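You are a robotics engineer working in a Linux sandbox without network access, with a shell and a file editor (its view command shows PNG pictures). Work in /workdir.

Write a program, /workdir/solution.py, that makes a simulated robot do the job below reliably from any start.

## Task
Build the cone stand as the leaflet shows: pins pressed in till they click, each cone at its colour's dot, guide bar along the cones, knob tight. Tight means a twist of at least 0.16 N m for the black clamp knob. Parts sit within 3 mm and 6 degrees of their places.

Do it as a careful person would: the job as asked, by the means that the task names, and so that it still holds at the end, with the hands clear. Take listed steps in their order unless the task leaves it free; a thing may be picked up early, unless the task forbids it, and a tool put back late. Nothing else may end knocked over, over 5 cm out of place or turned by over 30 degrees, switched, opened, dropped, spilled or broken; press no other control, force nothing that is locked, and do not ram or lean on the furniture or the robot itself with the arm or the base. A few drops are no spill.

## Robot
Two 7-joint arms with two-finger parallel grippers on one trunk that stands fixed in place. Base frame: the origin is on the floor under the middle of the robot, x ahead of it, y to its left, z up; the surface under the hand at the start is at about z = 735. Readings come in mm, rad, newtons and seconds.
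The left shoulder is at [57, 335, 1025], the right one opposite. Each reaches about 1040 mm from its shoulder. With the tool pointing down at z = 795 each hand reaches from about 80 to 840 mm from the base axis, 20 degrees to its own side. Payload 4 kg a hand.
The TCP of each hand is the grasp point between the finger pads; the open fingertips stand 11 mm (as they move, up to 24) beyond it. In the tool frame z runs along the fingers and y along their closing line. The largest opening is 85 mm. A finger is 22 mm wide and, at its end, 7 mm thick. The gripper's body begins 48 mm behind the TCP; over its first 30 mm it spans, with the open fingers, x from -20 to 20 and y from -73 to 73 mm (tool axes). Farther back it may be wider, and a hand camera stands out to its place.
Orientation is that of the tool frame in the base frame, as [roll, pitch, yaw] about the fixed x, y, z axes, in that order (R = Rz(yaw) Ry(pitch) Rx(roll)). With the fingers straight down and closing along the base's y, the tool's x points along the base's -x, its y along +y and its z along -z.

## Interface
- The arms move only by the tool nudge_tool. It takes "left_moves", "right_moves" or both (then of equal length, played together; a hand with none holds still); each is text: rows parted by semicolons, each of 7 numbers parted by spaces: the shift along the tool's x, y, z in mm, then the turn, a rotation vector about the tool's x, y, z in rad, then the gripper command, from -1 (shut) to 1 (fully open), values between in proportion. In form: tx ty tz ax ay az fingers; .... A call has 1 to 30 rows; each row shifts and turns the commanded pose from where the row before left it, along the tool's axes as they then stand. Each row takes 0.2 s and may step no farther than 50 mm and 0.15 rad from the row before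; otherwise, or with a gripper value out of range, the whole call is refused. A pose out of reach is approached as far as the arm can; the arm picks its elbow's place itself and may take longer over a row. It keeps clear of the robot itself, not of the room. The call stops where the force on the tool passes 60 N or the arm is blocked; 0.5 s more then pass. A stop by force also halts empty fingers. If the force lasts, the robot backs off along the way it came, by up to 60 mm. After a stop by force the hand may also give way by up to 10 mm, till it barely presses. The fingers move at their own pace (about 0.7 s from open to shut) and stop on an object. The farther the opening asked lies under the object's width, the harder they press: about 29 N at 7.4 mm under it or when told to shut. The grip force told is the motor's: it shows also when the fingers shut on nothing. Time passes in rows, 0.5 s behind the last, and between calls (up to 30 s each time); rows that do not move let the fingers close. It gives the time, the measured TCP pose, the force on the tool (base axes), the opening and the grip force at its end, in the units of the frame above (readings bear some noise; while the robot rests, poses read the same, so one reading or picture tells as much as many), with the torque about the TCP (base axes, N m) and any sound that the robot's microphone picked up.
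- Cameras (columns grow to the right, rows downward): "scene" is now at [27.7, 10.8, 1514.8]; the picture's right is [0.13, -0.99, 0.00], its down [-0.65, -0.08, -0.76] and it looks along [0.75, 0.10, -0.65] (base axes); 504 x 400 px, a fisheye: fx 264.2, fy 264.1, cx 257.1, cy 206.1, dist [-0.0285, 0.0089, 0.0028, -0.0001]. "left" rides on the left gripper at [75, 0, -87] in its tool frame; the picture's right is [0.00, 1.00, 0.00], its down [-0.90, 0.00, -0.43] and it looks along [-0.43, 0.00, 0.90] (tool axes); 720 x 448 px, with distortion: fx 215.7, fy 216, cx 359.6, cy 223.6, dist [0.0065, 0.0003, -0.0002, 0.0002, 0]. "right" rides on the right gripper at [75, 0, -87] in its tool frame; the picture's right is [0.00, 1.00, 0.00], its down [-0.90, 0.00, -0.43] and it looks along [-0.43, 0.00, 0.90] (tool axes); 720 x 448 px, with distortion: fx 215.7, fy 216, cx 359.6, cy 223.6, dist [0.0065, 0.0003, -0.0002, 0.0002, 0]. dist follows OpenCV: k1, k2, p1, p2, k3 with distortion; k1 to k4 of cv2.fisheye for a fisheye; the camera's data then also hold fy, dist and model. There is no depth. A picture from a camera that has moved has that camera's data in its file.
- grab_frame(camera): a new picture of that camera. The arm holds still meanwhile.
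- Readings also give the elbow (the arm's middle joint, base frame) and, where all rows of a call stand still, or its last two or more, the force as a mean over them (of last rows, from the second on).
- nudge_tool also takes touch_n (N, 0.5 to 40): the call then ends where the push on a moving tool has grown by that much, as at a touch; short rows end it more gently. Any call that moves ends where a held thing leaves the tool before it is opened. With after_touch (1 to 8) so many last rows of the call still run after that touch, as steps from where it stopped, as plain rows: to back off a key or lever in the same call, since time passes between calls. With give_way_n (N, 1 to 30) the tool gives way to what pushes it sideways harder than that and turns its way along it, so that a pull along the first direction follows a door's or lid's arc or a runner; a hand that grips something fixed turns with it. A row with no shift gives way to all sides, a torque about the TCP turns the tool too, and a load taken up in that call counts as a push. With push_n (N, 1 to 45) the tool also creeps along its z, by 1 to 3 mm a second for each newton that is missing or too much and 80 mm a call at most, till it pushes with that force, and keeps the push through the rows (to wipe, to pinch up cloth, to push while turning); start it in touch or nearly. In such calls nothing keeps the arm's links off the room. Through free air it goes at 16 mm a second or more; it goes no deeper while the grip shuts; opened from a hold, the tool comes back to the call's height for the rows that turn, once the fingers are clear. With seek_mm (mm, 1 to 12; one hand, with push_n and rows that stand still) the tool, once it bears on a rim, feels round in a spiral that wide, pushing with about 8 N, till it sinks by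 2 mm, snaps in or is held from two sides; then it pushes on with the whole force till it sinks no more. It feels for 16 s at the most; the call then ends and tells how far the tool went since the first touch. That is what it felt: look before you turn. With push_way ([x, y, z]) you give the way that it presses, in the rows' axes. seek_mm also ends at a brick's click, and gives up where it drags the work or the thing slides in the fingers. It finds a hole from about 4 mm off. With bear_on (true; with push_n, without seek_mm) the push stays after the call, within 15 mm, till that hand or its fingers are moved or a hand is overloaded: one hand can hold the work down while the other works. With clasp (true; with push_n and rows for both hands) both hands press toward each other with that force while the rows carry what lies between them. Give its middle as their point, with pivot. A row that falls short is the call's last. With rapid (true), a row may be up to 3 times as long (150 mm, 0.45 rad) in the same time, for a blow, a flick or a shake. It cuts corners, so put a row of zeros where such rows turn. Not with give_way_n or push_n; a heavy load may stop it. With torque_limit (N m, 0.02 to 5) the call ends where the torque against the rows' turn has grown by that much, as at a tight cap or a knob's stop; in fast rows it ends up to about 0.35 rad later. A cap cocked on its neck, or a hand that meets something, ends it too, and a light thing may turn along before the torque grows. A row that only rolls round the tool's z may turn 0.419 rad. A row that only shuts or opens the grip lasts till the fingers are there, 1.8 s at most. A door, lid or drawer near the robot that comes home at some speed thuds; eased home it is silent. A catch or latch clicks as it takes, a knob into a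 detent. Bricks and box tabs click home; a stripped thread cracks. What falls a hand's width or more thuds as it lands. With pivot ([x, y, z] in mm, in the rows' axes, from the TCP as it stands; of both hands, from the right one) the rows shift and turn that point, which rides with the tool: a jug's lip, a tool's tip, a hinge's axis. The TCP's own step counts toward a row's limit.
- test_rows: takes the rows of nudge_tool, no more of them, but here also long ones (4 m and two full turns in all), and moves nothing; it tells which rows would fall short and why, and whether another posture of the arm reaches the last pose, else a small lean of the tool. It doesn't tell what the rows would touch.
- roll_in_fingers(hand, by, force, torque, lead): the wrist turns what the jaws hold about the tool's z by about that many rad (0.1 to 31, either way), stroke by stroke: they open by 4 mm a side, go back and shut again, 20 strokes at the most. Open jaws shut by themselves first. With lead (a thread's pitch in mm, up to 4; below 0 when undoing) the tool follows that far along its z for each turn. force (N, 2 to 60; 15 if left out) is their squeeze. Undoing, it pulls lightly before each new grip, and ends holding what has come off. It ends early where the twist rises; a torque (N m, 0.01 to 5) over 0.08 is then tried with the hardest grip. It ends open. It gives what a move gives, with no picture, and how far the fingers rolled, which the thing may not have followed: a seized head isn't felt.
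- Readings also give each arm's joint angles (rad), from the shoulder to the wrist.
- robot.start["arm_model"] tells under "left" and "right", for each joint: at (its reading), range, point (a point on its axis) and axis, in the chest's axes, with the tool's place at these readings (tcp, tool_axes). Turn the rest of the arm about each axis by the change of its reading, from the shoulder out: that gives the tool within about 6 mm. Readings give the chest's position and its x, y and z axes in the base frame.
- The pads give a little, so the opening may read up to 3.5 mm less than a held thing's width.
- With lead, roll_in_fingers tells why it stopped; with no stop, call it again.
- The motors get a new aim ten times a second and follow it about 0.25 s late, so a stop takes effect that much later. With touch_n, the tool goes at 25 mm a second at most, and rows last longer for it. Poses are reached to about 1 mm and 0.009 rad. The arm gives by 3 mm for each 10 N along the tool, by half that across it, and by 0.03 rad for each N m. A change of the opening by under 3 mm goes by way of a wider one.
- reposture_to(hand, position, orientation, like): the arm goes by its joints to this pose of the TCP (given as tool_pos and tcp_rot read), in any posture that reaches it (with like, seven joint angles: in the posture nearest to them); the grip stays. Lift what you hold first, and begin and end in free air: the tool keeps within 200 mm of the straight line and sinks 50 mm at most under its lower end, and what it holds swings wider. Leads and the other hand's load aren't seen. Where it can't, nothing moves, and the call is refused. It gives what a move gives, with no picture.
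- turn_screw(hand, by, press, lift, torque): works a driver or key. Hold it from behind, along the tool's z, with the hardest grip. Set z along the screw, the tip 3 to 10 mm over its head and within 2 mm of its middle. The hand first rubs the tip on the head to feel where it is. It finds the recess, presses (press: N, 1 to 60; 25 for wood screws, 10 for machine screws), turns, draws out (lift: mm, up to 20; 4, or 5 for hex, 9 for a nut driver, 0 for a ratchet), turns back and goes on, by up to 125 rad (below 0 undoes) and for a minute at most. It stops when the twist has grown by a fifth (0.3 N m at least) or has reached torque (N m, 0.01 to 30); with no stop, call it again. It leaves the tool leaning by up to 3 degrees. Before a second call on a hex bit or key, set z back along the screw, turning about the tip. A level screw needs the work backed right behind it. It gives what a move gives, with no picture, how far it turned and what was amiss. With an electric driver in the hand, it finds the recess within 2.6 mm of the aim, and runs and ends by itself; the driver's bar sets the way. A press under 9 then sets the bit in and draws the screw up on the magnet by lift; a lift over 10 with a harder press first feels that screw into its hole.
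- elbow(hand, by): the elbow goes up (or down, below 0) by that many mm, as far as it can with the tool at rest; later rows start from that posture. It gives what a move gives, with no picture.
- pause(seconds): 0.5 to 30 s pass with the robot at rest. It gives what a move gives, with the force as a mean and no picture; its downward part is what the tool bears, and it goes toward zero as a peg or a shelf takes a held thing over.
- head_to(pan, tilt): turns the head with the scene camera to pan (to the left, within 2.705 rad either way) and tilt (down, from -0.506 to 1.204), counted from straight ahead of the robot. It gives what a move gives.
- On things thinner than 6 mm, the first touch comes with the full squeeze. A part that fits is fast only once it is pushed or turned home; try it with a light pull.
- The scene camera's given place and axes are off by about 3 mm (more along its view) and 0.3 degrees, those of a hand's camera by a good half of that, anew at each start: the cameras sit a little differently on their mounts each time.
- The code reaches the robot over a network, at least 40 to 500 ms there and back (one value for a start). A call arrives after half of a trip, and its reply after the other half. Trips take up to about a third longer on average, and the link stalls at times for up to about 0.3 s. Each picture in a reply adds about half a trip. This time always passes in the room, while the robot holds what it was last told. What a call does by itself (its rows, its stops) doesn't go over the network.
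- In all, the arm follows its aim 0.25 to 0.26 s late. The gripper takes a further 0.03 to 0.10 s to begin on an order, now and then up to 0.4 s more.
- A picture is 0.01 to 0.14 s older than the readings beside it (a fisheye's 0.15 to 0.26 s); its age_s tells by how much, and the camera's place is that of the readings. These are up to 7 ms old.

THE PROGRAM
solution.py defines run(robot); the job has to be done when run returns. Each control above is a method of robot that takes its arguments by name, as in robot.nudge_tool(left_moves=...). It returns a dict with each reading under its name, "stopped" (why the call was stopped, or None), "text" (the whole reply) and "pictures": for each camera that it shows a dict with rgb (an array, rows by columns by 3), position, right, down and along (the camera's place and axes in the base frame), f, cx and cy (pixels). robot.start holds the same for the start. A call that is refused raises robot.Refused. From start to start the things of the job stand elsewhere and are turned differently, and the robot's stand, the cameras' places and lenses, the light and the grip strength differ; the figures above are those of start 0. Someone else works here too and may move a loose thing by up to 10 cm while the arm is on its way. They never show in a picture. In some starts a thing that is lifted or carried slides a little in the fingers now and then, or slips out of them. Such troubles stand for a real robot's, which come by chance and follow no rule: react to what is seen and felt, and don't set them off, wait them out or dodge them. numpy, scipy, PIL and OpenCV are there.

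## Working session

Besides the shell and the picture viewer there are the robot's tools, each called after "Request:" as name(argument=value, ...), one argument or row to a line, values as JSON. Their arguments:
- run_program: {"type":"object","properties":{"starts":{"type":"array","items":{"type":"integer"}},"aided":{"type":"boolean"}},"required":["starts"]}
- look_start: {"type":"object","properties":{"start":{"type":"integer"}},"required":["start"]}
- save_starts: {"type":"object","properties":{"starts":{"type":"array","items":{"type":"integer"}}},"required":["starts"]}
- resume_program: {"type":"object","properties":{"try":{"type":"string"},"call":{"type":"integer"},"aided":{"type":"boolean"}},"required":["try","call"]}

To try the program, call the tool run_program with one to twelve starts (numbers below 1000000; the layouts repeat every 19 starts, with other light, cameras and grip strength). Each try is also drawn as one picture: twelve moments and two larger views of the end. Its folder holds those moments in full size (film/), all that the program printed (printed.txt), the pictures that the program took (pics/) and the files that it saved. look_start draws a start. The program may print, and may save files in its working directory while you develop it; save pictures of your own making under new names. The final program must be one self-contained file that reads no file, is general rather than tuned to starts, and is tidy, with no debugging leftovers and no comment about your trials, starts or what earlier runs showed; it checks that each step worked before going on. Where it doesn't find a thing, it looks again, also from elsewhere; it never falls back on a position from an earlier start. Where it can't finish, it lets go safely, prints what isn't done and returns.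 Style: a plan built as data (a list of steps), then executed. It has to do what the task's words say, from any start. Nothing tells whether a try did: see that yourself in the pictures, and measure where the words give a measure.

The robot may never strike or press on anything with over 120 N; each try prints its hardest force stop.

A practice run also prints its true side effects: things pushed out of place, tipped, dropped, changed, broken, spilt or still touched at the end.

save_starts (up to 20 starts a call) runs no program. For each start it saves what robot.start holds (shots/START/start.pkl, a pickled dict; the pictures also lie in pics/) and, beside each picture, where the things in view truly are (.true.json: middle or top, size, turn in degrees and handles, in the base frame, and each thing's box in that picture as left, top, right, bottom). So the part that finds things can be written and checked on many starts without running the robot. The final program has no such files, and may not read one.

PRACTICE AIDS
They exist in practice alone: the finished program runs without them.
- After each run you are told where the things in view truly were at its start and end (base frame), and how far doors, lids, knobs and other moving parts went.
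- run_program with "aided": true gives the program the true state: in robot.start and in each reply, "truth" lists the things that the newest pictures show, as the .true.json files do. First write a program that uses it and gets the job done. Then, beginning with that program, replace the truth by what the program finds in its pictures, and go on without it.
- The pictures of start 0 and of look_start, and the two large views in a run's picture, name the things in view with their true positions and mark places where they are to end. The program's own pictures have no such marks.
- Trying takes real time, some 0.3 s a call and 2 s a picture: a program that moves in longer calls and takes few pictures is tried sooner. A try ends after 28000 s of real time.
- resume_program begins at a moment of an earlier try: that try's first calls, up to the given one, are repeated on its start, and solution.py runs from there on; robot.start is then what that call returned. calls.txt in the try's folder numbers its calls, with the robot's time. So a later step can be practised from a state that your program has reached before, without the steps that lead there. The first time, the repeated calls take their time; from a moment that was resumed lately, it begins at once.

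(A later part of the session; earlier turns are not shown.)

```bash
cd /workdir; cat src/d_scene.py src/e_arm.py
```

```text
# ---------------------------------------------------------------- the scene

CONTENTS = (["base", "mat", "leaflet", "rack", "holder", "lower mast", "upper mast", "bar"]
            + 4 * ["pin"] + [colour + " cone" for colour in HUES]
            + 4 * ["pad"] + 4 * ["insert"] + ["knob"])
CERTAIN, SEEN, GONE = 0.55, 0.4, 0.2    # grades of the match between an outline and the pictures
TABLE_AREA = (120, -850), (1100, 850)
SIDE_ROOM = 178.0        # the hands go no farther past the mat's right end, where a wall is near
TRUNK_FRONT = 115.0


class Scene:
    """What stands where on the table."""

    def __init__(self):
        self.things = [Thing(name) for name in CONTENTS]
        self.base, self.mat, self.leaflet, self.rack, self.holder = self.things[:5]

    def named(self, name):
        return [thing for thing in self.things if thing.name == name]

    def others(self, *these):
        """The things of known place that stand up from the table, but for these."""
        return [thing for thing in self.things if thing.known and thing not in (self.mat, *these)]

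    def off_mat(self, points):
        """How far points lie outside the mat's edge; below zero inside it."""
        q = apply(inv(self.mat.pose), points)
        return np.maximum(abs(q[..., 0]) - MAT_LENGTH / 2, abs(q[..., 1]) - MAT_WIDTH / 2)

    def floor(self, points):
        """The height of the table, the mat or the base at these points."""
        q = apply(inv(self.base.pose), points) * (1, 1, 0) + Z
        return np.where(self.base.shape.distance(q) < 0, self.base.pose[2, 3] + self.base.shape.height,
                        TABLE_Z + MAT_HEIGHT * (self.off_mat(points) < 0))

    def gap(self, points, ignored=()):
        """The least distance from the points to any thing, up to 40. The base's top counts as floor."""
        low, high, gaps = points.min(axis=0) - 40, points.max(axis=0) + 40, [40.0]
        for thing in self.others(*ignored):
            span = apply(thing.pose, thing.shape.points)
            least, most = span.min(axis=0), span.max(axis=0)
            if np.all(most > low) and np.all(least < high):
                near = points[points[:, 2] < most[2] + (1 if thing is self.base else 40)]
                gaps.append(thing.distance(near).min(initial=40))
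        return min(gaps)

    def overlaps(self, thing, pose):
        core = thing.shape.middle + 0.6 * (thing.shape.points - thing.shape.middle)
        return thing.loose and self.gap(apply(pose, core), [thing]) < -1

    def in_bounds(self, points):
        side = self.mat.pose[1, 3] - MAT_LENGTH / 2 - SIDE_ROOM if self.mat.known else -np.inf
        return points[:, 0].min() > TRUNK_FRONT and points[:, 1].min() > side

    def free_spots(self, thing, count):
        """Places on the mat with room to put a thing down, roomy and central ones first."""
        spots = apply(self.mat.pose, list(product(range(-380, 381, 20), range(-130, 131, 20), [MAT_HEIGHT])))
        room = np.min([other.distance(spots + 8 * Z) for other in self.others(thing)], axis=0)
        worth = np.minimum(room - thing.shape.radius, 45) - 0.05 * abs(spots[:, 1] - self.mat.pose[1, 3] / 2)
        chosen = []
        for spot in spots[np.argsort(-worth)]:
            if len(chosen) < count and all(norm(spot - other) > 130 for other in chosen):
                chosen.append(spot)
        return chosen

    def vacant(self, points, z, thing):
        """Which places at that height are open for the middle of a thing."""
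        points = points * (1, 1, 0) + Z * z
        free = np.ones(points.shape[:-1], bool)
        if self.mat.known:
            free &= self.off_mat(points) < 300
        if self.leaflet.known:
            q = apply(inv(self.leaflet.pose), points)
            free &= (abs(q[..., 0]) > 210) | (q[..., 1] < -8)
        for other in self.others(thing, self.leaflet):
            if tilt(other.pose) < 30 * DEG or other.name == thing.name:
                free &= other.distance(points) > 3
        return free

    def proposals(self, thing, search):
        """Poses in which the search takes the thing to be possible."""
        kind, mat_top = thing.kind, TABLE_Z + MAT_HEIGHT
        if thing is self.mat:
            poses = [pose for pose in resting(kind, 0, TABLE_Z) if abs(pose[0, 0]) < 0.25]
            return search.by_outline(kind.shape, poses, 3, True)
        if thing is self.leaflet:
            poses = [shift(z=TABLE_Z + 4) @ turn(Z * angle * DEG) @ turn(X * -LEAFLET_LEAN)
                     for angle in range(-116, -63, 2)]
            behind_mat = search.grid[..., 0] > self.mat.pose[0, 3] + MAT_WIDTH / 2 + 10
            return search.by_outline(kind.shape, poses, 16, behind_mat)
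        if kind.tone in HUES:
            vacant = self.vacant(search.grid, mat_top + 26, thing)
            return [shift(*point[:2]) @ pose
                    for degrees, height in ((0, 65), (10, 65), (94, 35))
                    for point in search.by_colour(kind.tone, TABLE_Z + height, 2, vacant)
                    for pose in resting(kind, degrees, self.floor(point), (30 if degrees > 45 else 90) * DEG)]
        found = []
        for floor in (mat_top, mat_top + 20) if thing.loose and thing.pose is not None else (mat_top,):
            vacant = self.vacant(search.grid, floor + 6, thing)
            for degrees in kind.rests:
                found += search.by_outline(kind.shape, resting(kind, degrees, floor),
                                           6 if degrees or kind.sides else 12, vacant)
        end_for_end = [pose for pose in found if kind.sides == 1 or abs(pose[2, 2]) < 0.5]
        return found + [about(apply(pose, kind.shape.middle), turn(Z * np.pi)) @ pose for pose in end_for_end]

    def settled(self, thing, pose):
        """The nearest pose in which the thing rests on the floor, or across the edge of a step."""
        shape = thing.shape
        excess = min((tilt(pose) - degrees * DEG for degrees in thing.kind.rests), key=abs)
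        if abs(excess) < 4 * DEG or np.ptp(self.floor(apply(pose, shape.points))) == 0:
            pose = about(apply(pose, shape.middle), turn(unit(np.cross(pose[:3, 2], Z)) * excess)) @ pose
        points = apply(pose, shape.points)
        return shift(z=(self.floor(points) - points[:, 2]).max()) @ pose

    def score(self, thing, pose, views):
        """How well the views bear out a thing in that pose, with what stands in it."""
        others = self.others(thing)
        scores = [match(KINDS[name].shape, pose @ place, views, others)
                  * tone_fits(KINDS[name], pose @ place, views, others)
                  for name, place in [(thing.name, np.eye(4))] + STOCK.get(thing.name, [])]
        return (scores[0] + np.mean(scores)) / 2

    def judge(self, thing, pose, views):
        """The pose fitted to the views, and its score. A part that rests on the floor is likelier."""
        shape, others = thing.shape, self.others(thing)
        views = best_views(views, shape, pose, 8 if shape.radius > 200 else 4)
        pose = fit(shape, pose, views, SLIDING, others, (12, 8, 5) if shape.radius > 50 else (6, 4))
        results = []
        if thing.loose:
            pose = fit(shape, pose, views, FREE, others)
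            results.append((pose, self.score(thing, pose, views) - 0.12))
            pose = self.settled(thing, pose)
        pose = fit(shape, pose, views, SLIDING, others, (3, 1.5, 1))
        return max(results + [(pose, self.score(thing, pose, views))], key=itemgetter(1))

    def note(self, thing, pose, views):
        """Record where a thing is, and with it what it carries."""
        if thing is self.base:
            for part in self.things:
                if part.seat is not None:
                    part.pose = pose @ part.seat
        thing.pose, thing.known, thing.views = pose, True, best_views(views, thing.shape, pose)
        for name, place in STOCK.get(thing.name, []):
            part = next(part for part in self.named(name) if not part.known)
            part.pose, part.known, part.stocked = pose @ place, True, True

    def find(self, thing, search, least=SEEN):
        """Look for a thing in the search's views; says whether it was found."""
        def ranked(poses, earlier=()):
            results = [self.judge(thing, pose, search.views) for pose in poses]
            results = [result for result in results if not self.overlaps(thing, result[0])]
            return sorted([*earlier, *results], key=itemgetter(1), reverse=True)

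        results = ranked(self.proposals(thing, search) + [thing.pose] * (thing.pose is not None))
        if thing.loose:
            results = ranked([about(apply(pose, thing.shape.middle), turn(0.2 * axis)) @ pose
                              for pose, _ in results[:3] for axis in (X, -X, Y, -Y)], results)
        if not results or results[0][1] < least:
            return False
        self.note(thing, results[0][0], search.views)
        thing.stocked = False
        return True

    def missing_in(self, view, thing):
        """Whether the view plainly shows the thing's place, and the thing not in it."""
        others = self.others(thing)
        return (norm(view.eye - thing.middle) < 330 and view.outline(thing.shape, thing.pose, others)[2] > 0.7
                and match(thing.shape, thing.pose, [view], others) < GONE)

    def confirm(self, thing, view):
        """Refine a loose thing's pose with a new view; says whether the thing is there."""
        if thing.stocked:
            pose = fit(thing.shape, thing.pose, [view], freedom([2 * X, 2 * Y]), self.others(thing), (3, 2, 1))
            thing.pose, thing.known = pose, self.score(thing, pose, [view]) > GONE
            return thing.known
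        both = self.judge(thing, thing.pose, [view] + thing.views)[0]
        alone, score = self.judge(thing, thing.pose, [view])
        if self.score(thing, both, [view]) > max(score - 0.08, SEEN - 0.08):
            self.note(thing, both, [view] + thing.views)
        elif score > SEEN:
            self.note(thing, alone, [view])
        else:
            thing.known = False
        return thing.known

    def mast_top(self):
        """The uppermost part that stands in the middle of the base."""
        parts = [part for part in self.things if part.seat is not None and part.seat[0, 3] == 0]
        return max(parts, key=lambda part: part.seat[2, 3], default=None)

    def confirm_base(self, view):
        """Refine the poses of the base and of its mast, which has play; says whether the base is there."""
        base, others = self.base, self.others(self.base)
        if view.outline(base.shape, base.pose, others)[2] > 0.15 and norm(view.eye - base.middle) < 420:
            pose = fit(base.shape, base.pose, [view], freedom([X, Y], [0.01 * Z]), others)
            if match(base.shape, pose, [view], others) < CERTAIN:
                base.known = False
                return False
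            self.note(base, pose, [view])
            top = self.mast_top()
            if top:
                top.pose = fit(top.shape, top.pose, [view], SWAYING, self.others(top), pivot=-Z * top.seat[2, 3])
        return True

    def target(self, seat):
        """The pose in the room of a seat on the base or on its mast."""
        goal, top = self.base.pose @ seat, self.mast_top()
        if top is None or seat[0, 3] != 0:
            return goal
        return shift(*apply(top.pose - self.base.pose @ top.seat, Z * top.shape.height)[:2]) @ goal

    def confirm_seated(self, thing, seat, views):
        """Fit a part that has been let go at its seat; says whether it sits there."""
        thing.seat = None
        goal, others = self.target(seat), self.others(thing)
        there = fit(thing.shape, goal, views, freedom([X, Y], [0.02 * Z]), others, (3, 2, 1))
        elsewhere = max((fit(thing.shape, pose, views, FREE, others) for pose in (goal, thing.pose)),
                        key=lambda pose: match(thing.shape, pose, views, others))
        score, rival = (match(thing.shape, pose, views, others) for pose in (there, elsewhere))
        if score > max(rival - 0.12, GONE + 0.1) and alike(there, goal, 2.5, 5 * DEG):
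            thing.pose, thing.known, thing.seat = there, True, seat
        else:
            thing.pose, thing.known = elsewhere, rival > SEEN
        return thing.seat is not None

    def bar_error(self, bar, view):
        """By what angle the bar is turned from its place, and how far its middle is off."""
        goal, others = self.base.pose @ bar.seat, self.others(bar)
        poses = [fit(bar.shape, goal @ turn(Z * angle * DEG), [view], SLIDING, others) for angle in range(-12, 13, 3)]
        bar.pose = max(poses, key=lambda pose: match(bar.shape, pose, [view], others))
        if match(bar.shape, bar.pose, [view], others) < SEEN:
            raise Trouble("the bar is not to be seen on the mast")
        return heading(inv(goal) @ bar.pose), apart(goal, bar.pose)[0]

    def dot_places(self, views):
        """For each colour, where along the base its dot is."""
        tints = np.zeros((len(PIN_PLACES), 3))
        for (index, x), view in product(enumerate(PIN_PLACES), views):
            dot, plain = (view.project(apply(self.base.pose, ring(3, 20, x, y)[:, :3]))
                          for y in (DOT_OFFSET, DOT_OFFSET + 15))
            if view.shows(dot).all() and view.shows(plain).all():
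                tint = np.log((sample(view.rgb, dot) + 9.0) / (sample(view.rgb, plain) + 9.0)).mean(axis=0)
                tints[index] += tint - tint.mean()
        hues = np.arctan2(np.sqrt(3) * (tints[:, 1] - tints[:, 2]), 3 * tints[:, 0])
        order = max(permutations(HUES), key=lambda names: np.cos(hues - [HUES[n][0] * DEG for n in names]).sum())
        return dict(zip(order, PIN_PLACES))


# ---------------------------------------------------------------- the arms

DOWN = turn(Y * np.pi)
SHOULDER = np.array([57.0, -335.0, 1025.0])    # the right one; the left arm is its mirror image
UPPER_ARM, FOREARM, HAND = 421.0, 314.0, 309.5
SHORTEST_SPAN, LONGEST_SPAN = 262.0, 724.0     # from shoulder to wrist
JOINT_LIMITS = np.array([1.9, 2.1, 0.1, 2.5, 1.6, 1.95, 2.93])


class Arm:
    """One arm, kept with its elbow up, and what its hand holds."""

    def __init__(self, robot, side):
        self.robot, self.side, self.reply = robot, side, robot.start
        self.sign = 1 if side == "left" else -1
        self.mirror = np.diag([1.0, -self.sign, 1.0, 1.0])
        self.shoulder = apply(self.mirror, SHOULDER)
        self.aim = self.pose
        self.opening = FULL_OPENING
        self.camera = Camera(robot.start["pictures"][side], self.aim[:3, 3])
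        self.held, self.grip = None, None    # a thing, and its pose in the tool frame
        self.retreat = None                  # the pose in free air from which it came down
        self.barred = []                     # poses that led to trouble
        self.sounds = ""

    def reading(self, name):
        return self.reply[f"{self.side}_{name}"]

    @property
    def pose(self):
        pose = shift(*self.reading("tool_pos"))
        pose[:3, :3] = Rotation.from_euler("xyz", self.reading("tcp_rot")).as_matrix()
        return pose

    def heard_click(self):
        return "snap" in self.sounds or "click" in self.sounds

    def body(self):
        """Points on the hand and on what it holds, in the tool frame."""
        if self.held is None:
            return gripper_points(round(self.opening))
        return np.vstack([gripper_points(round(self.held.kind.width)),
                          apply(self.grip, self.held.shape.points)])

    def span(self, pose):
        return norm(apply(pose, -HAND * Z) - self.shoulder)

    def posture(self, pose):
        """The joint angles for a pose, or None if it is out of reach."""
        span = self.span(pose)
        if not SHORTEST_SPAN <= span <= LONGEST_SPAN:
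            return None
        pose = self.mirror @ pose @ self.mirror
        x, y, z = apply(pose, -HAND * Z) - SHOULDER
        swing = np.arctan2(y, x)
        bend = np.arccos((span ** 2 - UPPER_ARM ** 2 - FOREARM ** 2) / (2 * UPPER_ARM * FOREARM))
        lean = np.arccos(z / span) - np.arctan2(FOREARM * np.sin(bend), UPPER_ARM + FOREARM * np.cos(bend))
        wrist = turn(Y * -(lean + bend)) @ turn(Z * -swing) @ pose
        twist = wrapped(np.arctan2(wrist[1, 2], wrist[0, 2]), np.pi)
        wrist = turn(Z * -twist) @ wrist
        flex = np.arctan2(wrist[0, 2], wrist[2, 2])
        roll = wrapped(np.pi - heading(turn(Y * -flex) @ wrist))
        joints = np.array([swing, lean, 0, bend, -twist, flex, roll])
        return joints if np.all(abs(joints) < JOINT_LIMITS) else None

    def pose_at(self, joints):
        swing, lean, _, bend, twist, flex, roll = joints
        pose = (shift(*SHOULDER) @ turn(Z * swing) @ turn(Y * lean) @ shift(z=UPPER_ARM)
                @ turn(Y * bend) @ shift(z=FOREARM) @ turn(Z * -twist)
                @ turn(Y * flex) @ shift(z=HAND) @ turn(Z * (np.pi - roll)))
        return self.mirror @ pose @ self.mirror

    def within_reach(self, pose):
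        """The pose, moved level toward the shoulder or away from it as far as the arm needs."""
        way = apply(pose, -HAND * Z) - self.shoulder
        span = np.clip(norm(way), SHORTEST_SPAN + 1, LONGEST_SPAN - 1)
        level = way * (1, 1, 0)
        return shift(*unit(level) * (np.sqrt(max(span ** 2 - way[2] ** 2, 0)) - norm(level))) @ pose

    def call(self, control, **arguments):
        """Run one of the robot's controls; gives why it stopped early, or None."""
        try:
            self.reply = getattr(self.robot, control)(**arguments)
        except self.robot.Refused as refusal:
            raise Trouble(f"the robot refused a move: {refusal}") from refusal
        self.sounds += str(self.reply.get("heard") or "")
        return self.reply["stopped"]

    def arrived(self, goal, stopped):
        """Take stock after a move: where the hand is, and whether it still holds its part."""
        short = not stopped and not alike(self.pose, goal, 7 + 0.3 * norm(self.reading("force")), 3 * DEG)
        self.aim = self.pose if stopped or short else goal
        if self.held and ("left the tool" in (stopped or "") or not self.gripping()):
            self.rows(np.zeros((5, 6)))
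            if not self.gripping():
                thing, self.held = self.held, None
                thing.pose, thing.known = self.pose @ self.grip, False
                raise Trouble(f"the {thing.name} slipped out of the {self.side} hand")
        if short:
            raise Trouble(f"the {self.side} arm fell short")

    def gripping(self):
        return self.reading("width") > 3 and self.reading("grasp_force") > 3

    def rows(self, rows, **options):
        fingers = 2 * self.opening / FULL_OPENING - 1
        text = "; ".join(" ".join(f"{value:.4f}" for value in (*row, fingers)) for row in rows)
        return self.call("nudge_tool", **{f"{self.side}_moves": text}, **options)

    def slide(self, way, step=30.0, touch=None):
        """Move in a straight line; says whether the hand met something."""
        count = int(np.clip(np.ceil(norm(way) / step), 1, 30))
        stopped = self.rows([[*(way @ self.aim[:3, :3] / count), 0, 0, 0]] * count,
                            **({"touch_n": touch} if touch else {}))
        self.arrived(shift(*way) @ self.aim, stopped)
        if stopped and not touch:
            raise Trouble(f"the {self.side} hand was stopped: {stopped}")
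        return bool(stopped)

    def jump(self, goal):
        """Move by the joints, through free air."""
        joints = self.posture(goal)
        if joints is None or alike(self.aim, goal, 12, 6 * DEG):
            joints = self.reading("joint angles")
        stopped = self.call("reposture_to", hand=self.side, position=goal[:3, 3].tolist(),
                            orientation=Rotation.from_matrix(goal[:3, :3]).as_euler("xyz").tolist(),
                            like=[float(angle) for angle in joints])
        self.arrived(goal, stopped)
        if stopped:
            raise Trouble(f"the {self.side} hand was stopped: {stopped}")

    def push(self, way, force, **options):
        """Bear on something with a steady force, then ease off."""
        stopped = self.rows(np.zeros((6, 6)), push_n=force,
                            push_way=(way @ self.aim[:3, :3]).tolist(), **options)
        self.arrived(self.pose, stopped)
        self.jump(self.pose)

    def spread(self, opening):
        """Open or shut the fingers."""
        if opening != self.opening:
            self.opening = opening
            self.rows(np.zeros((2, 6)))

    def take(self, thing):
        """Shut the fingers on a thing; they centre it and square it up."""
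        kind, seen = thing.kind, inv(self.pose) @ thing.pose
        self.spread(0)
        if not self.gripping() or abs(self.reading("width") - kind.width) > 3 + 0.08 * kind.width:
            self.spread(kind.width + PLAY)
            raise Trouble(f"the fingers didn't get hold of the {thing.name}")
        x, _, z = apply(seen, Z * kind.hold)
        self.grip = shift(x, 0, z) @ turn(Y * np.arctan2(seen[0, 2], seen[2, 2])) @ shift(z=-kind.hold)
        self.held, thing.stocked, thing.views = thing, False, []

    def release(self):
        """Ease off any push and open the fingers."""
        if norm(self.reading("force")) > 3:
            self.jump(shift(z=0.2) @ self.pose)
        thing, self.held = self.held, None
        thing.pose = self.pose @ self.grip
        self.spread(thing.kind.width + PLAY)

    def back_off(self):
        """Go straight back to the free air from which the hand came down."""
        retreat, self.retreat = self.retreat, None
        if retreat is not None:
            self.slide((retreat - self.aim)[:3, 3], 12)

    def screw(self, twist):
        """Roll what lies between the fingers till it takes that twist; says whether it did."""
        stopped = None
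        for _ in range(6):
            stopped = stopped or self.call("roll_in_fingers", hand=self.side, by=31, force=15, torque=twist, lead=1)
        self.aim, self.opening = self.pose, self.reading("width")
        return "torque asked for" in (stopped or "")

    def look(self):
        picture = self.robot.grab_frame(camera=self.side)["pictures"][self.side]
        view = View(picture, self.camera, min(self.reading("width"), FULL_OPENING))
        if self.held:
            self.held.pose = view.tool @ self.grip
        return view
```

```bash
cd /workdir; cat src/f_planner.py; cat dev.py t7.py build.sh ed.py
```

```text
# ---------------------------------------------------------------- grasps and routes

PITCHES = (0, 12, -12, 24, -24, 36, -36, 48, -48, 60, -60, 75, -75, 90, -90, 110, -110, 130, -130)
PLAY = 14.0          # the fingers open this much wider than a part
CRUISE = 130.0       # least height over the table at which a hand or its load crosses it
REGRASP_COST = 8.0


@dataclass
class Grasp:
    """A pose of the tool on a part, and the pose in free air from which it is approached."""
    arm: Arm
    pose: np.ndarray
    hover: np.ndarray
    cost: float


class Planner:
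    """Chooses hands, grasps and routes that are in reach and clear of the things."""

    def __init__(self, scene, arms):
        self.scene, self.arms = scene, arms

    def tool_on(self, kind, pose, spin, pitch):
        """The tool's pose on a part, the fingertips just clear of the floor; None if they miss it."""
        tip = fingertip(kind.width)
        tool = (pose @ shift(z=kind.hold) @ turn(Z * spin) @ turn(Y * (pitch * DEG + np.pi))
                @ shift(z=kind.depth - tip))
        if tool[2, 2] > 0.1 or abs(tool[2, 1]) > 0.36:
            return None
        tips = apply(tool, corners(22, kind.width, tip) + corners(22, kind.width + 14, tip)
                     + corners(22, kind.width + PLAY + 16, fingertip(kind.width + PLAY)))
        tool = shift(z=max((self.scene.floor(tips) + 1.8 - tips[:, 2]).max(), 0)) @ tool
        x, y, z = apply(inv(tool) @ pose, Z * kind.hold)
        return tool @ shift(y=y) if z < tip - 2 and abs(x) < 9 else None

    def rated(self, thing, tool, lift, arms):
        """The grasp for each arm that can bring the tool there from above."""
        way = unit(Z - tool[:3, 1] * tool[2, 1])
        hover = shift(*way * lift) @ tool
        grasps = []
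        for arm in arms:
            postures = [arm.posture(tool), arm.posture(hover)]
            if all(joints is not None and abs(joints[4]) < 1.4 for joints in postures):
                strain = max(arm.span(hover) - 700, 0) / 8 + 4 * max(abs(postures[0][6]) - 2.4, 0)
                strain += 15 * sum(alike(hover, barred, 25, 20 * DEG) for barred in arm.barred)
                grasps.append(Grasp(arm, tool, hover, strain + 0.1 * abs(postures[0][6])))
        if not grasps:
            return []
        hand = apply(tool, gripper_points(round(thing.kind.width + PLAY)))
        if not self.scene.in_bounds(hand) or hand[norm(hand - tool[:3, 3], axis=1) > 70, 2].min() < TABLE_Z + 12:
            return []
        gap = self.scene.gap(hand, [thing])
        for rise in np.arange(15, lift, 15):
            if gap > 2:
                gap = min(gap, self.scene.gap(hand + way * rise, [thing]))
        cost = max(14 - gap, 0) ** 2 / 10 + 5 * angle_between(tool[:3, 2], -Z) ** 2
        return [replace(grasp, cost=grasp.cost + cost) for grasp in grasps if gap > 2]

    def options(self, thing, pose, lift):
        """The best grasp of a thing in that pose, for each arm and pitch that has one."""
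        best = {}
        points = apply(pose, thing.shape.points)
        if any(self.scene.gap(points + Z * rise, [thing]) < -4 for rise in (8, 16, 30)):
            return best
        for pitch, spin in product(PITCHES, thing.kind.spins()):
            tool = self.tool_on(thing.kind, levelled(thing.kind, pose), spin, pitch)
            for grasp in self.rated(thing, tool, lift, self.arms) if tool is not None else ():
                grasp.cost += abs(pitch) / 30
                if grasp.cost < best.setdefault((grasp.arm, pitch), grasp).cost:
                    best[grasp.arm, pitch] = grasp
        return best

    def stages(self, thing):
        """Poses in which a thing can be put down on the mat for a new grip."""
        return [shift(*spot[:2]) @ pose for spot in self.scene.free_spots(thing, 4)
                for degrees in thing.kind.rests if degrees < 180
                for pose in resting(thing.kind, degrees, spot[2], 45 * DEG)]

    def first_move(self, thing, goal, direct):
        """The cheapest way to bring a thing to the goal: its cost, the grasp, and where it goes first."""
        def link(starts, ends):
            pairs = [(grasp.cost + ends[key].cost, grasp) for key, grasp in starts.items() if key in ends]
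            return min(pairs, key=itemgetter(0), default=(np.inf, None))

        starts = self.options(thing, thing.pose, approach(thing))
        ends = self.options(thing, goal, thing.kind.entry + 10)
        moves = [(*link(starts, ends if direct else {}), None)]
        if starts and ends and moves[0][0] > cheapest(starts) + cheapest(ends) + REGRASP_COST:
            stages = [(pose, self.options(thing, pose, 30)) for pose in self.stages(thing)]
            onward = [link(options, ends)[0] for _, options in stages]
            for (pose, options), rest in zip(stages, onward):
                rest = min(rest, *(link(options, other)[0] + REGRASP_COST + last
                                   for (_, other), last in zip(stages, onward)))
                cost, grasp = link(starts, options)
                moves.append((cost + REGRASP_COST + rest, grasp, pose))
        return min((move for move in moves if move[0] < np.inf), key=itemgetter(0), default=(np.inf, None, None))

    def next_to_move(self, spare, goal):
        """The handiest of the spare parts and True, or else a thing that is in their way and False."""
        costs = [self.first_move(thing, goal, True)[0] + norm(thing.middle - goal[:3, 3]) / 40 for thing in spare]
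        if min(costs) < np.inf:
            return spare[np.argmin(costs)], True
        places = np.array([thing.middle for thing in spare] + [goal[:3, 3]])
        gaps = {other: other.distance(places).min() for other in self.scene.others(*spare) if other.loose}
        for other in sorted(gaps, key=gaps.get):
            if gaps[other] < 120 and not other.stocked and self.first_move(other, shift(z=100) @ goal, False)[1]:
                return other, False
        raise Trouble(f"no {spare[0].name} can be reached")

    def from_above(self, thing, poses):
        """The best grasp along a part's axis, in any of these poses."""
        tools = [self.tool_on(thing.kind, pose, spin, 0) for pose in poses for spin in thing.kind.spins()]
        grasps = [grasp for tool in tools if tool is not None
                  for grasp in self.rated(thing, tool, approach(thing), self.arms)]
        if not grasps:
            raise Trouble(f"the {thing.name} can't be reached from above")
        return min(grasps, key=attrgetter("cost"))

    def resting_place(self, arm):
        """Where the hand can best lay down what it holds."""
        choices = [(self.delivery(arm, pose, 30), pose) for pose in self.stages(arm.held)]
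        choices = [(grasp.cost + 10 * tilt(pose), pose) for grasp, pose in choices if grasp]
        if not choices:
            raise Trouble(f"there is no room to lay the {arm.held.name} down")
        return min(choices, key=itemgetter(0))[1]

    def delivery(self, arm, goal, lift):
        """The best pose of the hand that puts its part, as it is held, at the goal."""
        thing = arm.held
        goal = levelled(thing.kind, goal)
        grasps = [grasp for spin in thing.kind.spins()
                  for grasp in self.rated(thing, goal @ turn(Z * spin) @ inv(arm.grip), lift, [arm])]
        return min(grasps, key=lambda grasp: grasp.cost + min(apart(arm.aim, grasp.pose)[1] * 3, 0.7), default=None)

    def slack(self, arm, stops):
        """By how much the hand keeps more room than it needs on its way through these poses."""
        postures = [arm.posture(stop) for stop in stops]
        if any(joints is None for joints in postures[1:]):
            return -np.inf
        body, ignored = arm.body(), [arm.held]
        ends = [(stop[:2, 3], self.scene.gap(apply(stop, body), ignored) - 3) for stop in (stops[0], stops[-1])]
        least = np.inf
        for (a, start), (b, end) in pairwise(zip(stops, postures)):
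            distance, angle = apart(a, b)
            for share in np.linspace(0, 1, int(distance / 20 + angle / 0.15) + 3)[1:]:
                straight = shift(*(b - a)[:3, 3] * share) @ a
                pose = straight if start is None else arm.pose_at(start + share * (end - start))
                points = apply(pose, body)
                if apart(pose, straight)[0] > 120 or not self.scene.in_bounds(points + (5, 5, 0)):
                    return -np.inf
                wanted = min(18, *(gap + 0.15 * norm(pose[:2, 3] - place) for place, gap in ends))
                least = min(least, self.scene.gap(points, ignored) - wanted)
        return least

    def route(self, arm, goal):
        """Poses through which the hand gets to the goal: up, across and down."""
        body, routes = arm.body(), []
        nearby = alike(shift(z=(goal - arm.aim)[2, 3]) @ arm.aim, goal, 45, 25 * DEG)
        for height in [0] * nearby + list(CRUISE + np.arange(0, 180, 25)):
            first, last = (
                arm.within_reach(shift(z=max(TABLE_Z + height - apply(pose, body)[:, 2].min(), 0)) @ pose)
                for pose in (arm.aim, goal))
            stops = [arm.aim]
            for stop in (first, *between(arm, first, last), last):
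                if not alike(stop, stops[-1], 4, DEG) and not alike(stop, goal, 4, DEG):
                    stops.append(stop)
            routes.append((self.slack(arm, stops + [goal]), stops[1:] + [goal]))
            if routes[-1][0] >= 0:
                break
        slack, stops = max(routes, key=itemgetter(0))
        if slack < -6:
            raise Trouble(f"the {arm.side} hand has no free way")
        return stops

    def vantage(self, arm, spot, height, yaw):
        """A free pose that looks down on a spot, turned as near to that yaw as the arm allows."""
        for lift, change in product((0, 50, 100, 150), sorted(range(-165, 181, 15), key=abs)):
            place = shift(spot[0], spot[1], TABLE_Z + height + lift)
            pose = arm.within_reach(place @ turn(Z * (yaw + change * DEG)) @ DOWN)
            points = apply(pose, arm.body())
            if (arm.posture(pose) is not None and self.scene.in_bounds(points)
                    and self.scene.gap(points, [arm.held]) > 22):
                return pose
        raise Trouble(f"the {arm.side} hand can't get a view from there")


def cheapest(options):
    return min(grasp.cost for grasp in options.values())


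def between(arm, first, last):
    """Stops that keep a long move of the joints near the straight line."""
    start, end = arm.posture(first), arm.posture(last)
    if start is None or end is None:
        return
    for share in np.linspace(0, 1, int(apart(first, last)[0] / 280) + 2)[1:-1]:
        pose = arm.pose_at(start + share * (end - start))
        pose[:3, 3] = (first + share * (last - first))[:3, 3]
        yield arm.within_reach(pose)


def levelled(kind, pose):
    """The same look of a round part, with its x axis level."""
    if kind.sides:
        return pose
    axis = pose[:3, 2] if tilt(pose) > DEG else X
    return kind.spun_like(pose, turn(Z * np.arctan2(axis[0], -axis[1])) @ turn(X * tilt(pose)))


def approach(thing):
    """From how far above its grasp the hand looks at a thing and comes down on it."""
    grip_z = apply(thing.pose, Z * thing.kind.hold)[2]
    return apply(thing.pose, thing.shape.points)[:, 2].max() - grip_z + thing.kind.depth + 22




# ======== dev recorder
import time, pickle, traceback, builtins
np.set_printoptions(precision=1, suppress=True, linewidth=220)
LOG = open('log.txt', 'w'); REC = open('rec.pkl', 'wb'); T0 = time.time(); DEV = dict(n=0, truth=[], f=None, clock=0)
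def log(*a): builtins.print(*a, file=LOG, flush=True)
def print(*a): log('!!', *a); builtins.print(*a)
def truthname(n):
    for k in ('pad', 'insert', 'lower mast', 'upper mast', 'bar', 'knob', 'pin', 'base'):
        if k in n: return k
    return n.split()[0] + ' cone'
def terr(t):
    c = [x for x in DEV['truth'] if truthname(x['name']) == t.name]
    if t.pose is None: return '-'
    s = f"{t.middle} t{tilt(t.pose)/DEG:.1f}" + (f" h{heading(t.pose)/DEG:.1f}" if t.kind.sides else '')
    if not c: return s
    x = min(c, key=lambda x: norm(x['centre'] - t.middle)); return s + f" ERR {t.middle-x['centre']} t{x['tilt']}" + (f" h{x['yaw']}" if t.kind.sides else '')
def state():
    f = DEV['f']
    return dict(things=[(t.pose, t.known, t.stocked, t.seat, [v.n for v in t.views]) for t in f.scene.things], dots=f.dots,
                arms=[dict(aim=a.aim, opening=a.opening, grip=a.grip, retreat=a.retreat, held=f.scene.things.index(a.held) if a.held else None, offset=a.camera.offset, error=a.camera.error, width=a.reading('width')) for a in f.arms])
class Spy:
    def __init__(s, r): s.r = r; s.start = r.start; s.Refused = r.Refused
    def __getattr__(s, name):
        def f(**k):
            try: r = getattr(s.r, name)(**k)
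            except s.r.Refused as e: log('   REFUSED', name, k, e); raise
            DEV['n'] += 1
            if name == 'grab_frame':
                DEV['truth'] = r.get('truth', []); h = k['camera']
                pickle.dump(dict(n=DEV['n'], hand=h, cam={a: b for a, b in r['pictures'][h].items() if a != 'rgb'}, truth=DEV['truth'], **state()), REC); REC.flush()
                log(f"   {DEV['n']} look {h}"); return r
            h = k.get('hand') or ('left' if 'left_moves' in k else 'right')
            what = name[:6]
            if name == 'nudge_tool':
                R = np.array([x.split() for x in k[h + '_moves'].split(';')], float); what = f"rows{len(R)} {R[:,:3].sum(0)} g{(R[-1,6]+1)*42.5:.0f} " + ' '.join(f'{a}={b}' for a, b in k.items() if 'moves' not in a and a != 'push_way')
            if name == 'reposture_to': what += f" e{np.array(r[h+'_tool_pos'])-k['position']} dj{abs(np.array(r[h+'_joint angles'])-k.get('like',0)).max():.2f} j7={r[h+'_joint angles'][6]:.1f}"
            extra = [l[:150] for l in r['text'].split('\n') if not l.startswith(('clock', 'left_', 'right_', 'right joints', 'left joints', 'chest', 'head', 'stopped', 'truth'))]
            log(f"   {DEV['n']} +{r['clock']-DEV['clock']:.1f} {h[0]} {what} @{np.array(r[h+'_tool_pos'])} F{np.array(r[h+'_force'])} w{r[h+'_width']}/{r[h+'_grasp_force']}", (r['stopped'] or '')[:60], *extra); DEV['clock'] = r['clock']
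            return r
        return f
def spy(owner, name, text):
    old = getattr(owner, name) if owner else globals()[name]
    def f(*a, **k):
        r = old(*a, **k); t = text(r, *a)
        if t: log(' ', name, t)
        return r
    setattr(owner, name, f) if owner else globals().__setitem__(name, f)
spy(View, '__init__', lambda r, v, *a: setattr(v, 'n', DEV['n']))
spy(Fitter, '__init__', lambda r, f, *a: DEV.update(f=f))
spy(Scene, 'find', lambda r, s, t, *a: f"{t.name} {r} {terr(t)} {s.score(t, t.pose, t.views) if r else 0:.2f}")
spy(Scene, 'confirm', lambda r, s, t, v: f"{t.name} {r} {terr(t)} {s.score(t, t.pose, [v]):.2f}")
spy(Scene, 'confirm_base', lambda r, s, v: f"{r} {terr(s.base)} {s.score(s.base, s.base.pose, [v]):.2f}" + (f" top {terr(s.mast_top())} sway {(s.target(np.eye(4))-s.base.pose)[:2,3]}" if s.mast_top() else ''))
spy(Scene, 'confirm_seated', lambda r, s, t, seat, v: f"{t.name} {r} {terr(t)} {match(t.shape, t.pose, v, s.others(t)):.2f} off {(t.pose-s.base.pose@seat)[:3,3]}")
spy(Scene, 'bar_error', lambda r, s, t, v: f"{r[0]/DEG:.1f} {r[1]:.1f} {terr(t)}")
spy(None, 'held_pose', lambda r, t, v: f"{t.name} d{(inv(v.tool)@(r-t.pose)@[0,0,t.kind.hold,1])[:3]} {apart(r,t.pose)[1]/DEG:.1f} {match(t.shape, r, [v]):.2f} {terr(Thing(t.name, r))}")
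spy(None, 'calibrate', lambda r, c, *a: f"{terr(Thing('base', r))} {c.error[:3,3]}")
spy(Planner, 'first_move', lambda r, p, t, *a: f"{t.name} {t.middle} {r[0]:.1f}" + (f" {r[1].arm.side} z{r[1].pose[:3,2]*10} x{r[1].pose[:3,0]*10}" if r[1] else '') + (f" stage {r[2][:3,3]} {r[2][:3,2]}" if r[2] is not None else ''))
_attempt = Fitter.attempt
def attempt(f, step):
    log('==', step.title, 'call', DEV['n'], 'clock', DEV['clock'], 'real', round(time.time() - T0)); pickle.dump(dict(n=DEV['n'], step=step.title, **state()), REC)
    return time.time() - T0 < DEV.get('limit', 4000) and _attempt(f, step)
Fitter.attempt = attempt
_run = run
def run(robot):
    try: _run(Spy(robot))
    except Exception: log(traceback.format_exc()); builtins.print(traceback.format_exc()[-600:])
    print('clock', DEV['clock'], 'real', round(time.time() - T0))
# offline planner test on the survey data sets
import time,sys
exec(open('solution.py').read())
from ds import *
np.set_printoptions(precision=1,suppress=True,linewidth=200)
P=pickle.load(open('tmp/poses.pkl','rb'))
class R: pass
for d in sorted(P):
    D=pickle.load(open(d+'/data.pkl','rb')); r=R(); r.start=D['start']; r.start['pictures']={h:json.load(open(f'{d}/pics/000_{h}.json')) for h in('left','right')}
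    f=Fitter(r); sc=f.scene; f.dots={'yellow': -135, 'green': -55, 'red': 55, 'blue': 135}
    for t,p in zip(sc.things,P[d]): t.pose=p; t.known=True; t.stocked=t.name in('pin','lower mast','upper mast')
    N=[0]
    def jump(a,g): a.aim=g; N[0]+=1; assert alike(a.pose_at(a.posture(g)),g,.01,.001)
    Arm.jump=jump
    print(d,sc.base.middle); t0=time.time()
    for st in PLAN:
        if st.action is not Fitter.install: continue
        name,place,h=st.arguments; seat=shift(f.dots.get(place,place),0,h); goal=sc.target(seat)
        try:
          for _ in range(5):
            t,direct=f.planner.next_to_move([t for t in sc.named(name) if t.loose],goal)
            c,g,stage=f.planner.first_move(t,goal if direct else shift(z=100)@goal,direct); a=g.arm
            a.opening=t.kind.width+PLAY; f.travel(a,g.hover); a.held=t; a.grip=inv(g.pose)@t.pose
            g2=f.planner.delivery(a,goal if stage is None else stage,t.kind.entry+8 if stage is None else 30); f.travel(a,g2.hover)
            t1,t2=(angle_between(x.pose[:3,2],-Z)/DEG for x in(g,g2))
            if c>8 or stage is not None or max(t1,t2)>13: print('  ',st.title,t.name,t.middle,round(tilt(t.pose)/DEG),a.side,round(c,1),round(g.cost,1),round(g2.cost,1),'tilts',round(t1),round(t2),'' if stage is None else f'stage {stage[:3,3]} {stage[:3,2]}')
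            t.pose=g2.pose@a.grip; a.held=None; t.stocked=False
            f.move(a,a.within_reach(shift(z=max(approach(t),t.kind.entry+8))@g2.pose))
            if stage is None: t.seat=seat; break
        except Trouble as e: print('  TROUBLE',st.title,e); [setattr(a,'held',None) for a in f.arms]
    print('  jumps',N[0],round(time.time()-t0))
#!/bin/bash
# build.sh            -> final solution.py
# build.sh dev [code] -> with recorder, plus optional extra python (e.g. 'PLAN=PLAN[:4]')
cd /workdir; cat src/[a-z]_*.py > solution.py
if [ "$1" = dev ]; then cat dev.py >> solution.py; echo "$2" >> solution.py; fi
python -m py_compile solution.py && wc -l solution.py
def sub(f,a,b):
    import glob
    f=glob.glob(f'/workdir/src/{f}*')[0]; s=open(f).read(); assert a in s,(f,a); open(f,'w').write(s.replace(a,b))
def between(f,a,b,new):
    import glob
    f=glob.glob(f'/workdir/src/{f}*')[0]; s=open(f).read(); i=s.index(a); j=s.index(b,i+1) if b else len(s); open(f,'w').write(s[:i]+new+s[j:])
```

```bash
cd /workdir; cat src/g_fitter.py
```

```text
# ---------------------------------------------------------------- the work

HOVER = 8.0           # a part stops this far over the rim that it is to enter
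TOUCH = 4.5
CLICK_DEPTH = 10.5    # a pin with no more than this to go is in its hole
KNOB_TWIST = 0.23     # N m; the task's 0.16 with room for the wrist sensor's noise
ATTEMPTS = 6


class Fitter:
    """Carries out the steps of the plan. A step that goes wrong raises Trouble."""

    def __init__(self, robot):
        self.robot = robot
        self.arms = [Arm(robot, side) for side in ("right", "left")]
        self.scene = Scene()
        self.planner = Planner(self.scene, self.arms)
        self.dots = {}

    # ---- moving

    def carrier(self):
        return next((arm for arm in self.arms if arm.held), None)

    def move(self, arm, goal):
        if not alike(arm.aim, goal, 0.2, 0.1 * DEG):
            for stop in self.planner.route(arm, goal):
                arm.jump(stop)

    def park(self, arm):
        mat = self.scene.mat
        aside = max(arm.sign * mat.pose[1, 3] + 135, 0) if mat.known else 0
        spot = arm.shoulder + (max(300 - 0.45 * aside, 170), arm.sign * aside, 0)
        self.move(arm, self.planner.vantage(arm, spot, 300, np.pi))

    def travel(self, arm, goal):
        """Bring one hand to a pose, with the other out of its way."""
        for other in self.arms:
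            if other is not arm:
                self.park(other)
        self.move(arm, goal)

    def descend(self, grasp, farther=0.0):
        """Go from the hover down to the grasp, or till a touch; gives how far the hand stayed above it."""
        arm, way = grasp.arm, (grasp.pose - grasp.hover)[:3, 3]
        self.travel(arm, grasp.hover)
        arm.retreat = grasp.hover
        arm.slide(way + farther * unit(way), 4, TOUCH)
        return (arm.pose - grasp.pose)[2, 3]

    # ---- looking

    def look(self, arm):
        """Take a picture, and notice loose things that are no longer where they were."""
        view, scene = arm.look(), self.scene
        for thing in scene.others(*(hand.held for hand in self.arms)):
            if thing.loose and not thing.stocked and scene.missing_in(view, thing):
                thing.known = False
                scene.find(thing, Search([view], thing.middle - 150, thing.middle + 150, 2), CERTAIN)
        return view

    def view_from(self, arm, spot, height, yaw=0.0):
        self.travel(arm, self.planner.vantage(arm, spot, height, yaw))
        if not arm.held:
            arm.spread(FULL_OPENING)
        return arm.look()

    def tour(self, arm, yaw=0.0):
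        """Views of one half of the mat and what lies around it."""
        spots = ((-40, 370), (100, 380), (90, 110), (-40, 130))
        return [self.view_from(arm, self.scene.mat.pose[:2, 3] + (x, arm.sign * y), 265, arm.sign * yaw)
                for x, y in spots]

    def find_base(self):
        """Find the base and the mat from high up."""
        views = [View(self.robot.start["pictures"][arm.side], arm.camera, FULL_OPENING) for arm in self.arms]
        for x in (430, 330, 520):
            views += [self.view_from(self.arms[0], (x, y), 310) for y in (80, -150)]
            search = Search(views, *TABLE_AREA, 3)
            if self.scene.find(self.scene.base, search, CERTAIN) and self.scene.find(self.scene.mat, search):
                return
        raise Trouble("the base on its mat is not to be seen")

    def survey(self):
        """Calibrate the hand cameras on the base, read its dots and find the parts."""
        scene, base, views = self.scene, self.scene.base, []
        for arm in self.arms:
            own = self.tour(arm) + [self.view_from(arm, base.middle + arm.sign * 20 * Y, 170, arm.sign * yaw)
                                    for yaw in (0, np.pi / 2, np.pi)]
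            pose, score = scene.judge(base, base.pose, own[-1:])
            if score < CERTAIN:
                self.find_base()
                raise Trouble("the base has moved")
            scene.note(base, calibrate(arm.camera, base.shape, pose, own[2:], ()), own)
            views += own
        self.dots = scene.dot_places(views)
        search = Search(views, *TABLE_AREA, 3)
        for thing in scene.things:
            if not thing.known and not scene.find(thing, search) and thing.name in STOCK:
                self.locate(thing)

    def locate(self, thing):
        """Look for a thing around its last place, then all over the table; says whether it was found."""
        arms = [self.carrier()] if self.carrier() else self.arms
        views = []
        if thing.pose is not None:
            centre = thing.middle
            arm = min(arms, key=lambda hand: norm(hand.shoulder - centre))
            views = [self.view_from(arm, centre[:2] + offset, 220) for offset in ((-50, -70), (50, 0), (-50, 70))]
            reach = 200 + thing.shape.radius
            if self.scene.find(thing, Search(views, centre - reach, centre + reach, 2), CERTAIN):
                return True
        views += [view for arm in arms for view in self.tour(arm, np.pi / 2)]
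        return self.scene.find(thing, Search(views, *TABLE_AREA, 2.5))

    def inspect(self, arm, thing):
        """Look at a loose thing from close by; gives how far from the expected place it is."""
        before, view = thing.middle, self.look(arm)
        if not thing.known or not self.scene.confirm(thing, view):
            raise Trouble(f"the {thing.name} is not where it was")
        return norm(thing.middle - before)

    def check_base(self, view):
        if not self.scene.confirm_base(view):
            raise Trouble("the base is not where it was")

    def check_seated(self, arm, thing, seat):
        """See that a part sits in its place, from other sides too if the first look leaves doubt."""
        views = [arm.look()]
        for yaw in (0, arm.sign * np.pi / 2, None):
            self.check_base(views[-1])
            if self.scene.confirm_seated(thing, seat, views):
                return
            if yaw is not None:
                views.append(self.view_from(arm, thing.middle, thing.middle[2] - TABLE_Z + 110, yaw))
        raise Trouble(f"the {thing.name} doesn't sit in its place")

    # ---- handling

    def pick(self, thing, goal, direct):
        """Take a thing up; gives where to put it for a new grip, or None if it can go to the goal."""
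        for look in range(4):
            _, grasp, stage = self.planner.first_move(thing, goal, direct)
            if grasp is None:
                raise Trouble(f"the {thing.name} can't be gripped where it is")
            grasp.arm.spread(thing.kind.width + PLAY)
            self.travel(grasp.arm, grasp.hover)
            if look and moved < 5:
                break
            moved = self.inspect(grasp.arm, thing)
        arm = grasp.arm
        if self.descend(grasp) > 3:
            arm.barred.append(grasp.hover)
            raise Trouble(f"the fingers met something over the {thing.name}")
        if norm(arm.reading("force")) > TOUCH / 2:
            arm.slide(2 * Z)
        if self.inspect(arm, thing) > 5:
            raise Trouble(f"the {thing.name} has moved")
        arm.take(thing)
        arm.retreat = shift(z=(grasp.hover - arm.aim)[2, 3]) @ arm.aim
        arm.back_off()
        return stage

    def bring(self, arm, target, lift):
        """Hold the part over the place that target() gives, seeing how it lies in the fingers."""
        for look in range(5):
            grasp = self.planner.delivery(arm, target(), lift)
            if grasp is None:
                raise Trouble(f"the {arm.held.name} can't be put there as it is held")
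            if look and alike(arm.aim, grasp.hover, 3, 3 * DEG):
                break
            self.travel(arm, grasp.hover)
            view = self.look(arm)
            arm.grip = inv(view.tool) @ held_pose(arm.held, view)
            arm.held.pose = view.tool @ arm.grip
            self.check_base(view)
        return grasp

    def put_down(self, arm, stage):
        thing = arm.held
        self.descend(self.bring(arm, lambda: stage, 30), farther=12)
        arm.release()
        self.rise_over(arm, thing)
        self.inspect(arm, thing)

    def rise_over(self, arm, thing):
        above = arm.within_reach(shift(z=approach(thing)) @ arm.aim)
        arm.back_off()
        if above[2, 3] > arm.aim[2, 3] + 5:
            self.move(arm, above)

    def fetch(self, name, goal):
        """Take up a part of that name with a grip that can put it at the goal."""
        scene = self.scene
        for _ in range(5):
            spare = [thing for thing in scene.named(name) if thing.loose and (thing.known or self.locate(thing))]
            if not spare:
                raise Trouble(f"no {name} is to be seen")
            thing, direct = self.planner.next_to_move(spare, goal)
            stage = self.pick(thing, goal if direct else shift(z=100) @ goal, direct)
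            if stage is None:
                return
            self.put_down(self.carrier(), stage)
        raise Trouble(f"no {name} could be gripped well")

    def press_home(self, pin):
        """Press on a pin's top with the shut fingers."""
        grasp = self.planner.from_above(pin, [pin.pose])
        arm = grasp.arm
        top = apply(pin.pose, Z * pin.shape.height)
        arm.retreat = None
        self.travel(arm, shift(*top + 14 * Z - apply(grasp.pose, Z * fingertip(0))) @ grasp.pose)
        arm.spread(0)
        arm.retreat = arm.aim
        arm.slide(-36 * Z, 2, 36)
        arm.back_off()
        arm.spread(pin.kind.width + 3 * PLAY)
        return arm

    # ---- the steps

    def install(self, name, place, height):
        """Put a part on the base: at that place along it or that colour's dot, its foot at that height."""
        scene, seat = self.scene, shift(self.dots.get(place, place), 0, height)
        if not scene.base.known and not self.locate(scene.base):
            raise Trouble("the base is not to be seen")
        if not self.carrier():
            self.fetch(name, scene.target(seat))
        arm = self.carrier()
        thing, clicks = arm.held, name == "pin"
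        grasp = self.bring(arm, lambda: scene.target(seat), thing.kind.entry + HOVER)
        inside = CLICK_DEPTH if clicks else min(thing.kind.entry / 2, 6)
        arm.sounds = ""
        if self.descend(grasp, farther=3) > inside:
            arm.push(-Z, 9, seek_mm=4)
            if (arm.pose - grasp.pose)[2, 3] > inside:
                raise Trouble(f"the {name} didn't go in")
        if clicks and not arm.heard_click():
            arm.slide(Z * ((grasp.pose - arm.aim)[2, 3] - 8), 1.5, 24)
        arm.release()
        self.rise_over(arm, thing)
        if clicks and not arm.heard_click():
            arm = self.press_home(thing)
            if not arm.heard_click():
                raise Trouble("the pin didn't click")
        self.check_seated(arm, thing, seat)

    def tighten(self, name, height):
        """Screw the knob down till it takes the twist."""
        knob = self.scene.named(name)[0]
        grasp = self.planner.from_above(knob, [knob.pose])
        arm = grasp.arm
        arm.spread(knob.kind.width + PLAY)
        if self.descend(grasp) > 4:
            raise Trouble("the fingers met something over the knob")
        tight = arm.screw(KNOB_TWIST)
        arm.back_off()
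        self.check_seated(arm, knob, shift(z=height))
        if not tight:
            raise Trouble("the knob is not tight")

    def straighten(self, name):
        """Tightening turns the bar within the play of its joints: guide it back between the fingers."""
        bar = self.scene.named(name)[0]
        aim = 0.0
        for _ in range(4):
            nominal = self.scene.base.pose @ bar.seat
            grasp = self.planner.from_above(bar, [nominal @ turn(Z * aim) @ shift(x) for x in (-100, 100)])
            arm = grasp.arm
            view = self.view_from(arm, nominal[:3, 3], nominal[2, 3] - TABLE_Z + 80)
            self.check_base(view)
            twist, offset = self.scene.bar_error(bar, view)
            if abs(twist) < 1.5 * DEG and offset < 2:
                return
            arm.spread(70)
            if self.descend(grasp) > 4:
                raise Trouble("the fingers met something over the bar")
            for opening in (50, 38, 29, bar.kind.width + 1.5, 50):
                arm.spread(opening)
            arm.back_off()
        raise Trouble("the bar doesn't stay along the cones")

    # ---- when something goes wrong

    def recover(self, let_go):
        """Bring the hands into free air; with let_go, also lay down what they hold."""
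        for arm in self.arms:
            with suppress(Trouble):
                arm.back_off()
            if arm.held and let_go:
                with suppress(Trouble):
                    self.put_down(arm, self.planner.resting_place(arm))

    def attempt(self, step):
        """Do a step, again if it goes wrong; says whether it is done."""
        for attempt in range(1, ATTEMPTS + 1):
            try:
                step.action(self, *step.arguments)
                return True
            except Trouble as trouble:
                print(f"{step.title}: {trouble}")
                self.recover(let_go=attempt % 2 == 0)
        return False

    def withdraw(self):
        for arm in self.arms:
            with suppress(Trouble):
                self.park(arm)


# ---------------------------------------------------------------- the plan


@dataclass
class Step:
    title: str
    action: callable
    arguments: tuple = ()


ENDS_FIRST = sorted(PIN_PLACES, key=lambda x: (x < 0, -abs(x)))
PLAN = [
    Step("find the base", Fitter.find_base),
    Step("find the parts", Fitter.survey),
    *[Step(f"{name} at {x:+} mm", Fitter.install, (name, x, height))
      for name, height in (("pin", 6), ("pad", 20), ("insert", 32)) for x in ENDS_FIRST],
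    *[Step(f"{colour} cone at its dot", Fitter.install, (f"{colour} cone", colour, 32)) for colour in HUES],
    Step("black mast into the base", Fitter.install, ("lower mast", 0, 7)),
    Step("silver mast into the black one", Fitter.install, ("upper mast", 0, 102)),
    Step("guide bar onto the mast", Fitter.install, ("bar", 0, 190)),
    Step("knob onto the stud", Fitter.install, ("knob", 0, 208)),
    Step("knob tight", Fitter.tighten, ("knob", 202)),
    Step("guide bar along the cones", Fitter.straighten, ("bar",)),
]


def run(robot):
    fitter = Fitter(robot)
    undone = list(dropwhile(fitter.attempt, PLAN))
    fitter.withdraw()
    print("Not done: " + "; ".join(step.title for step in undone) if undone else "The cone stand is built.")
```

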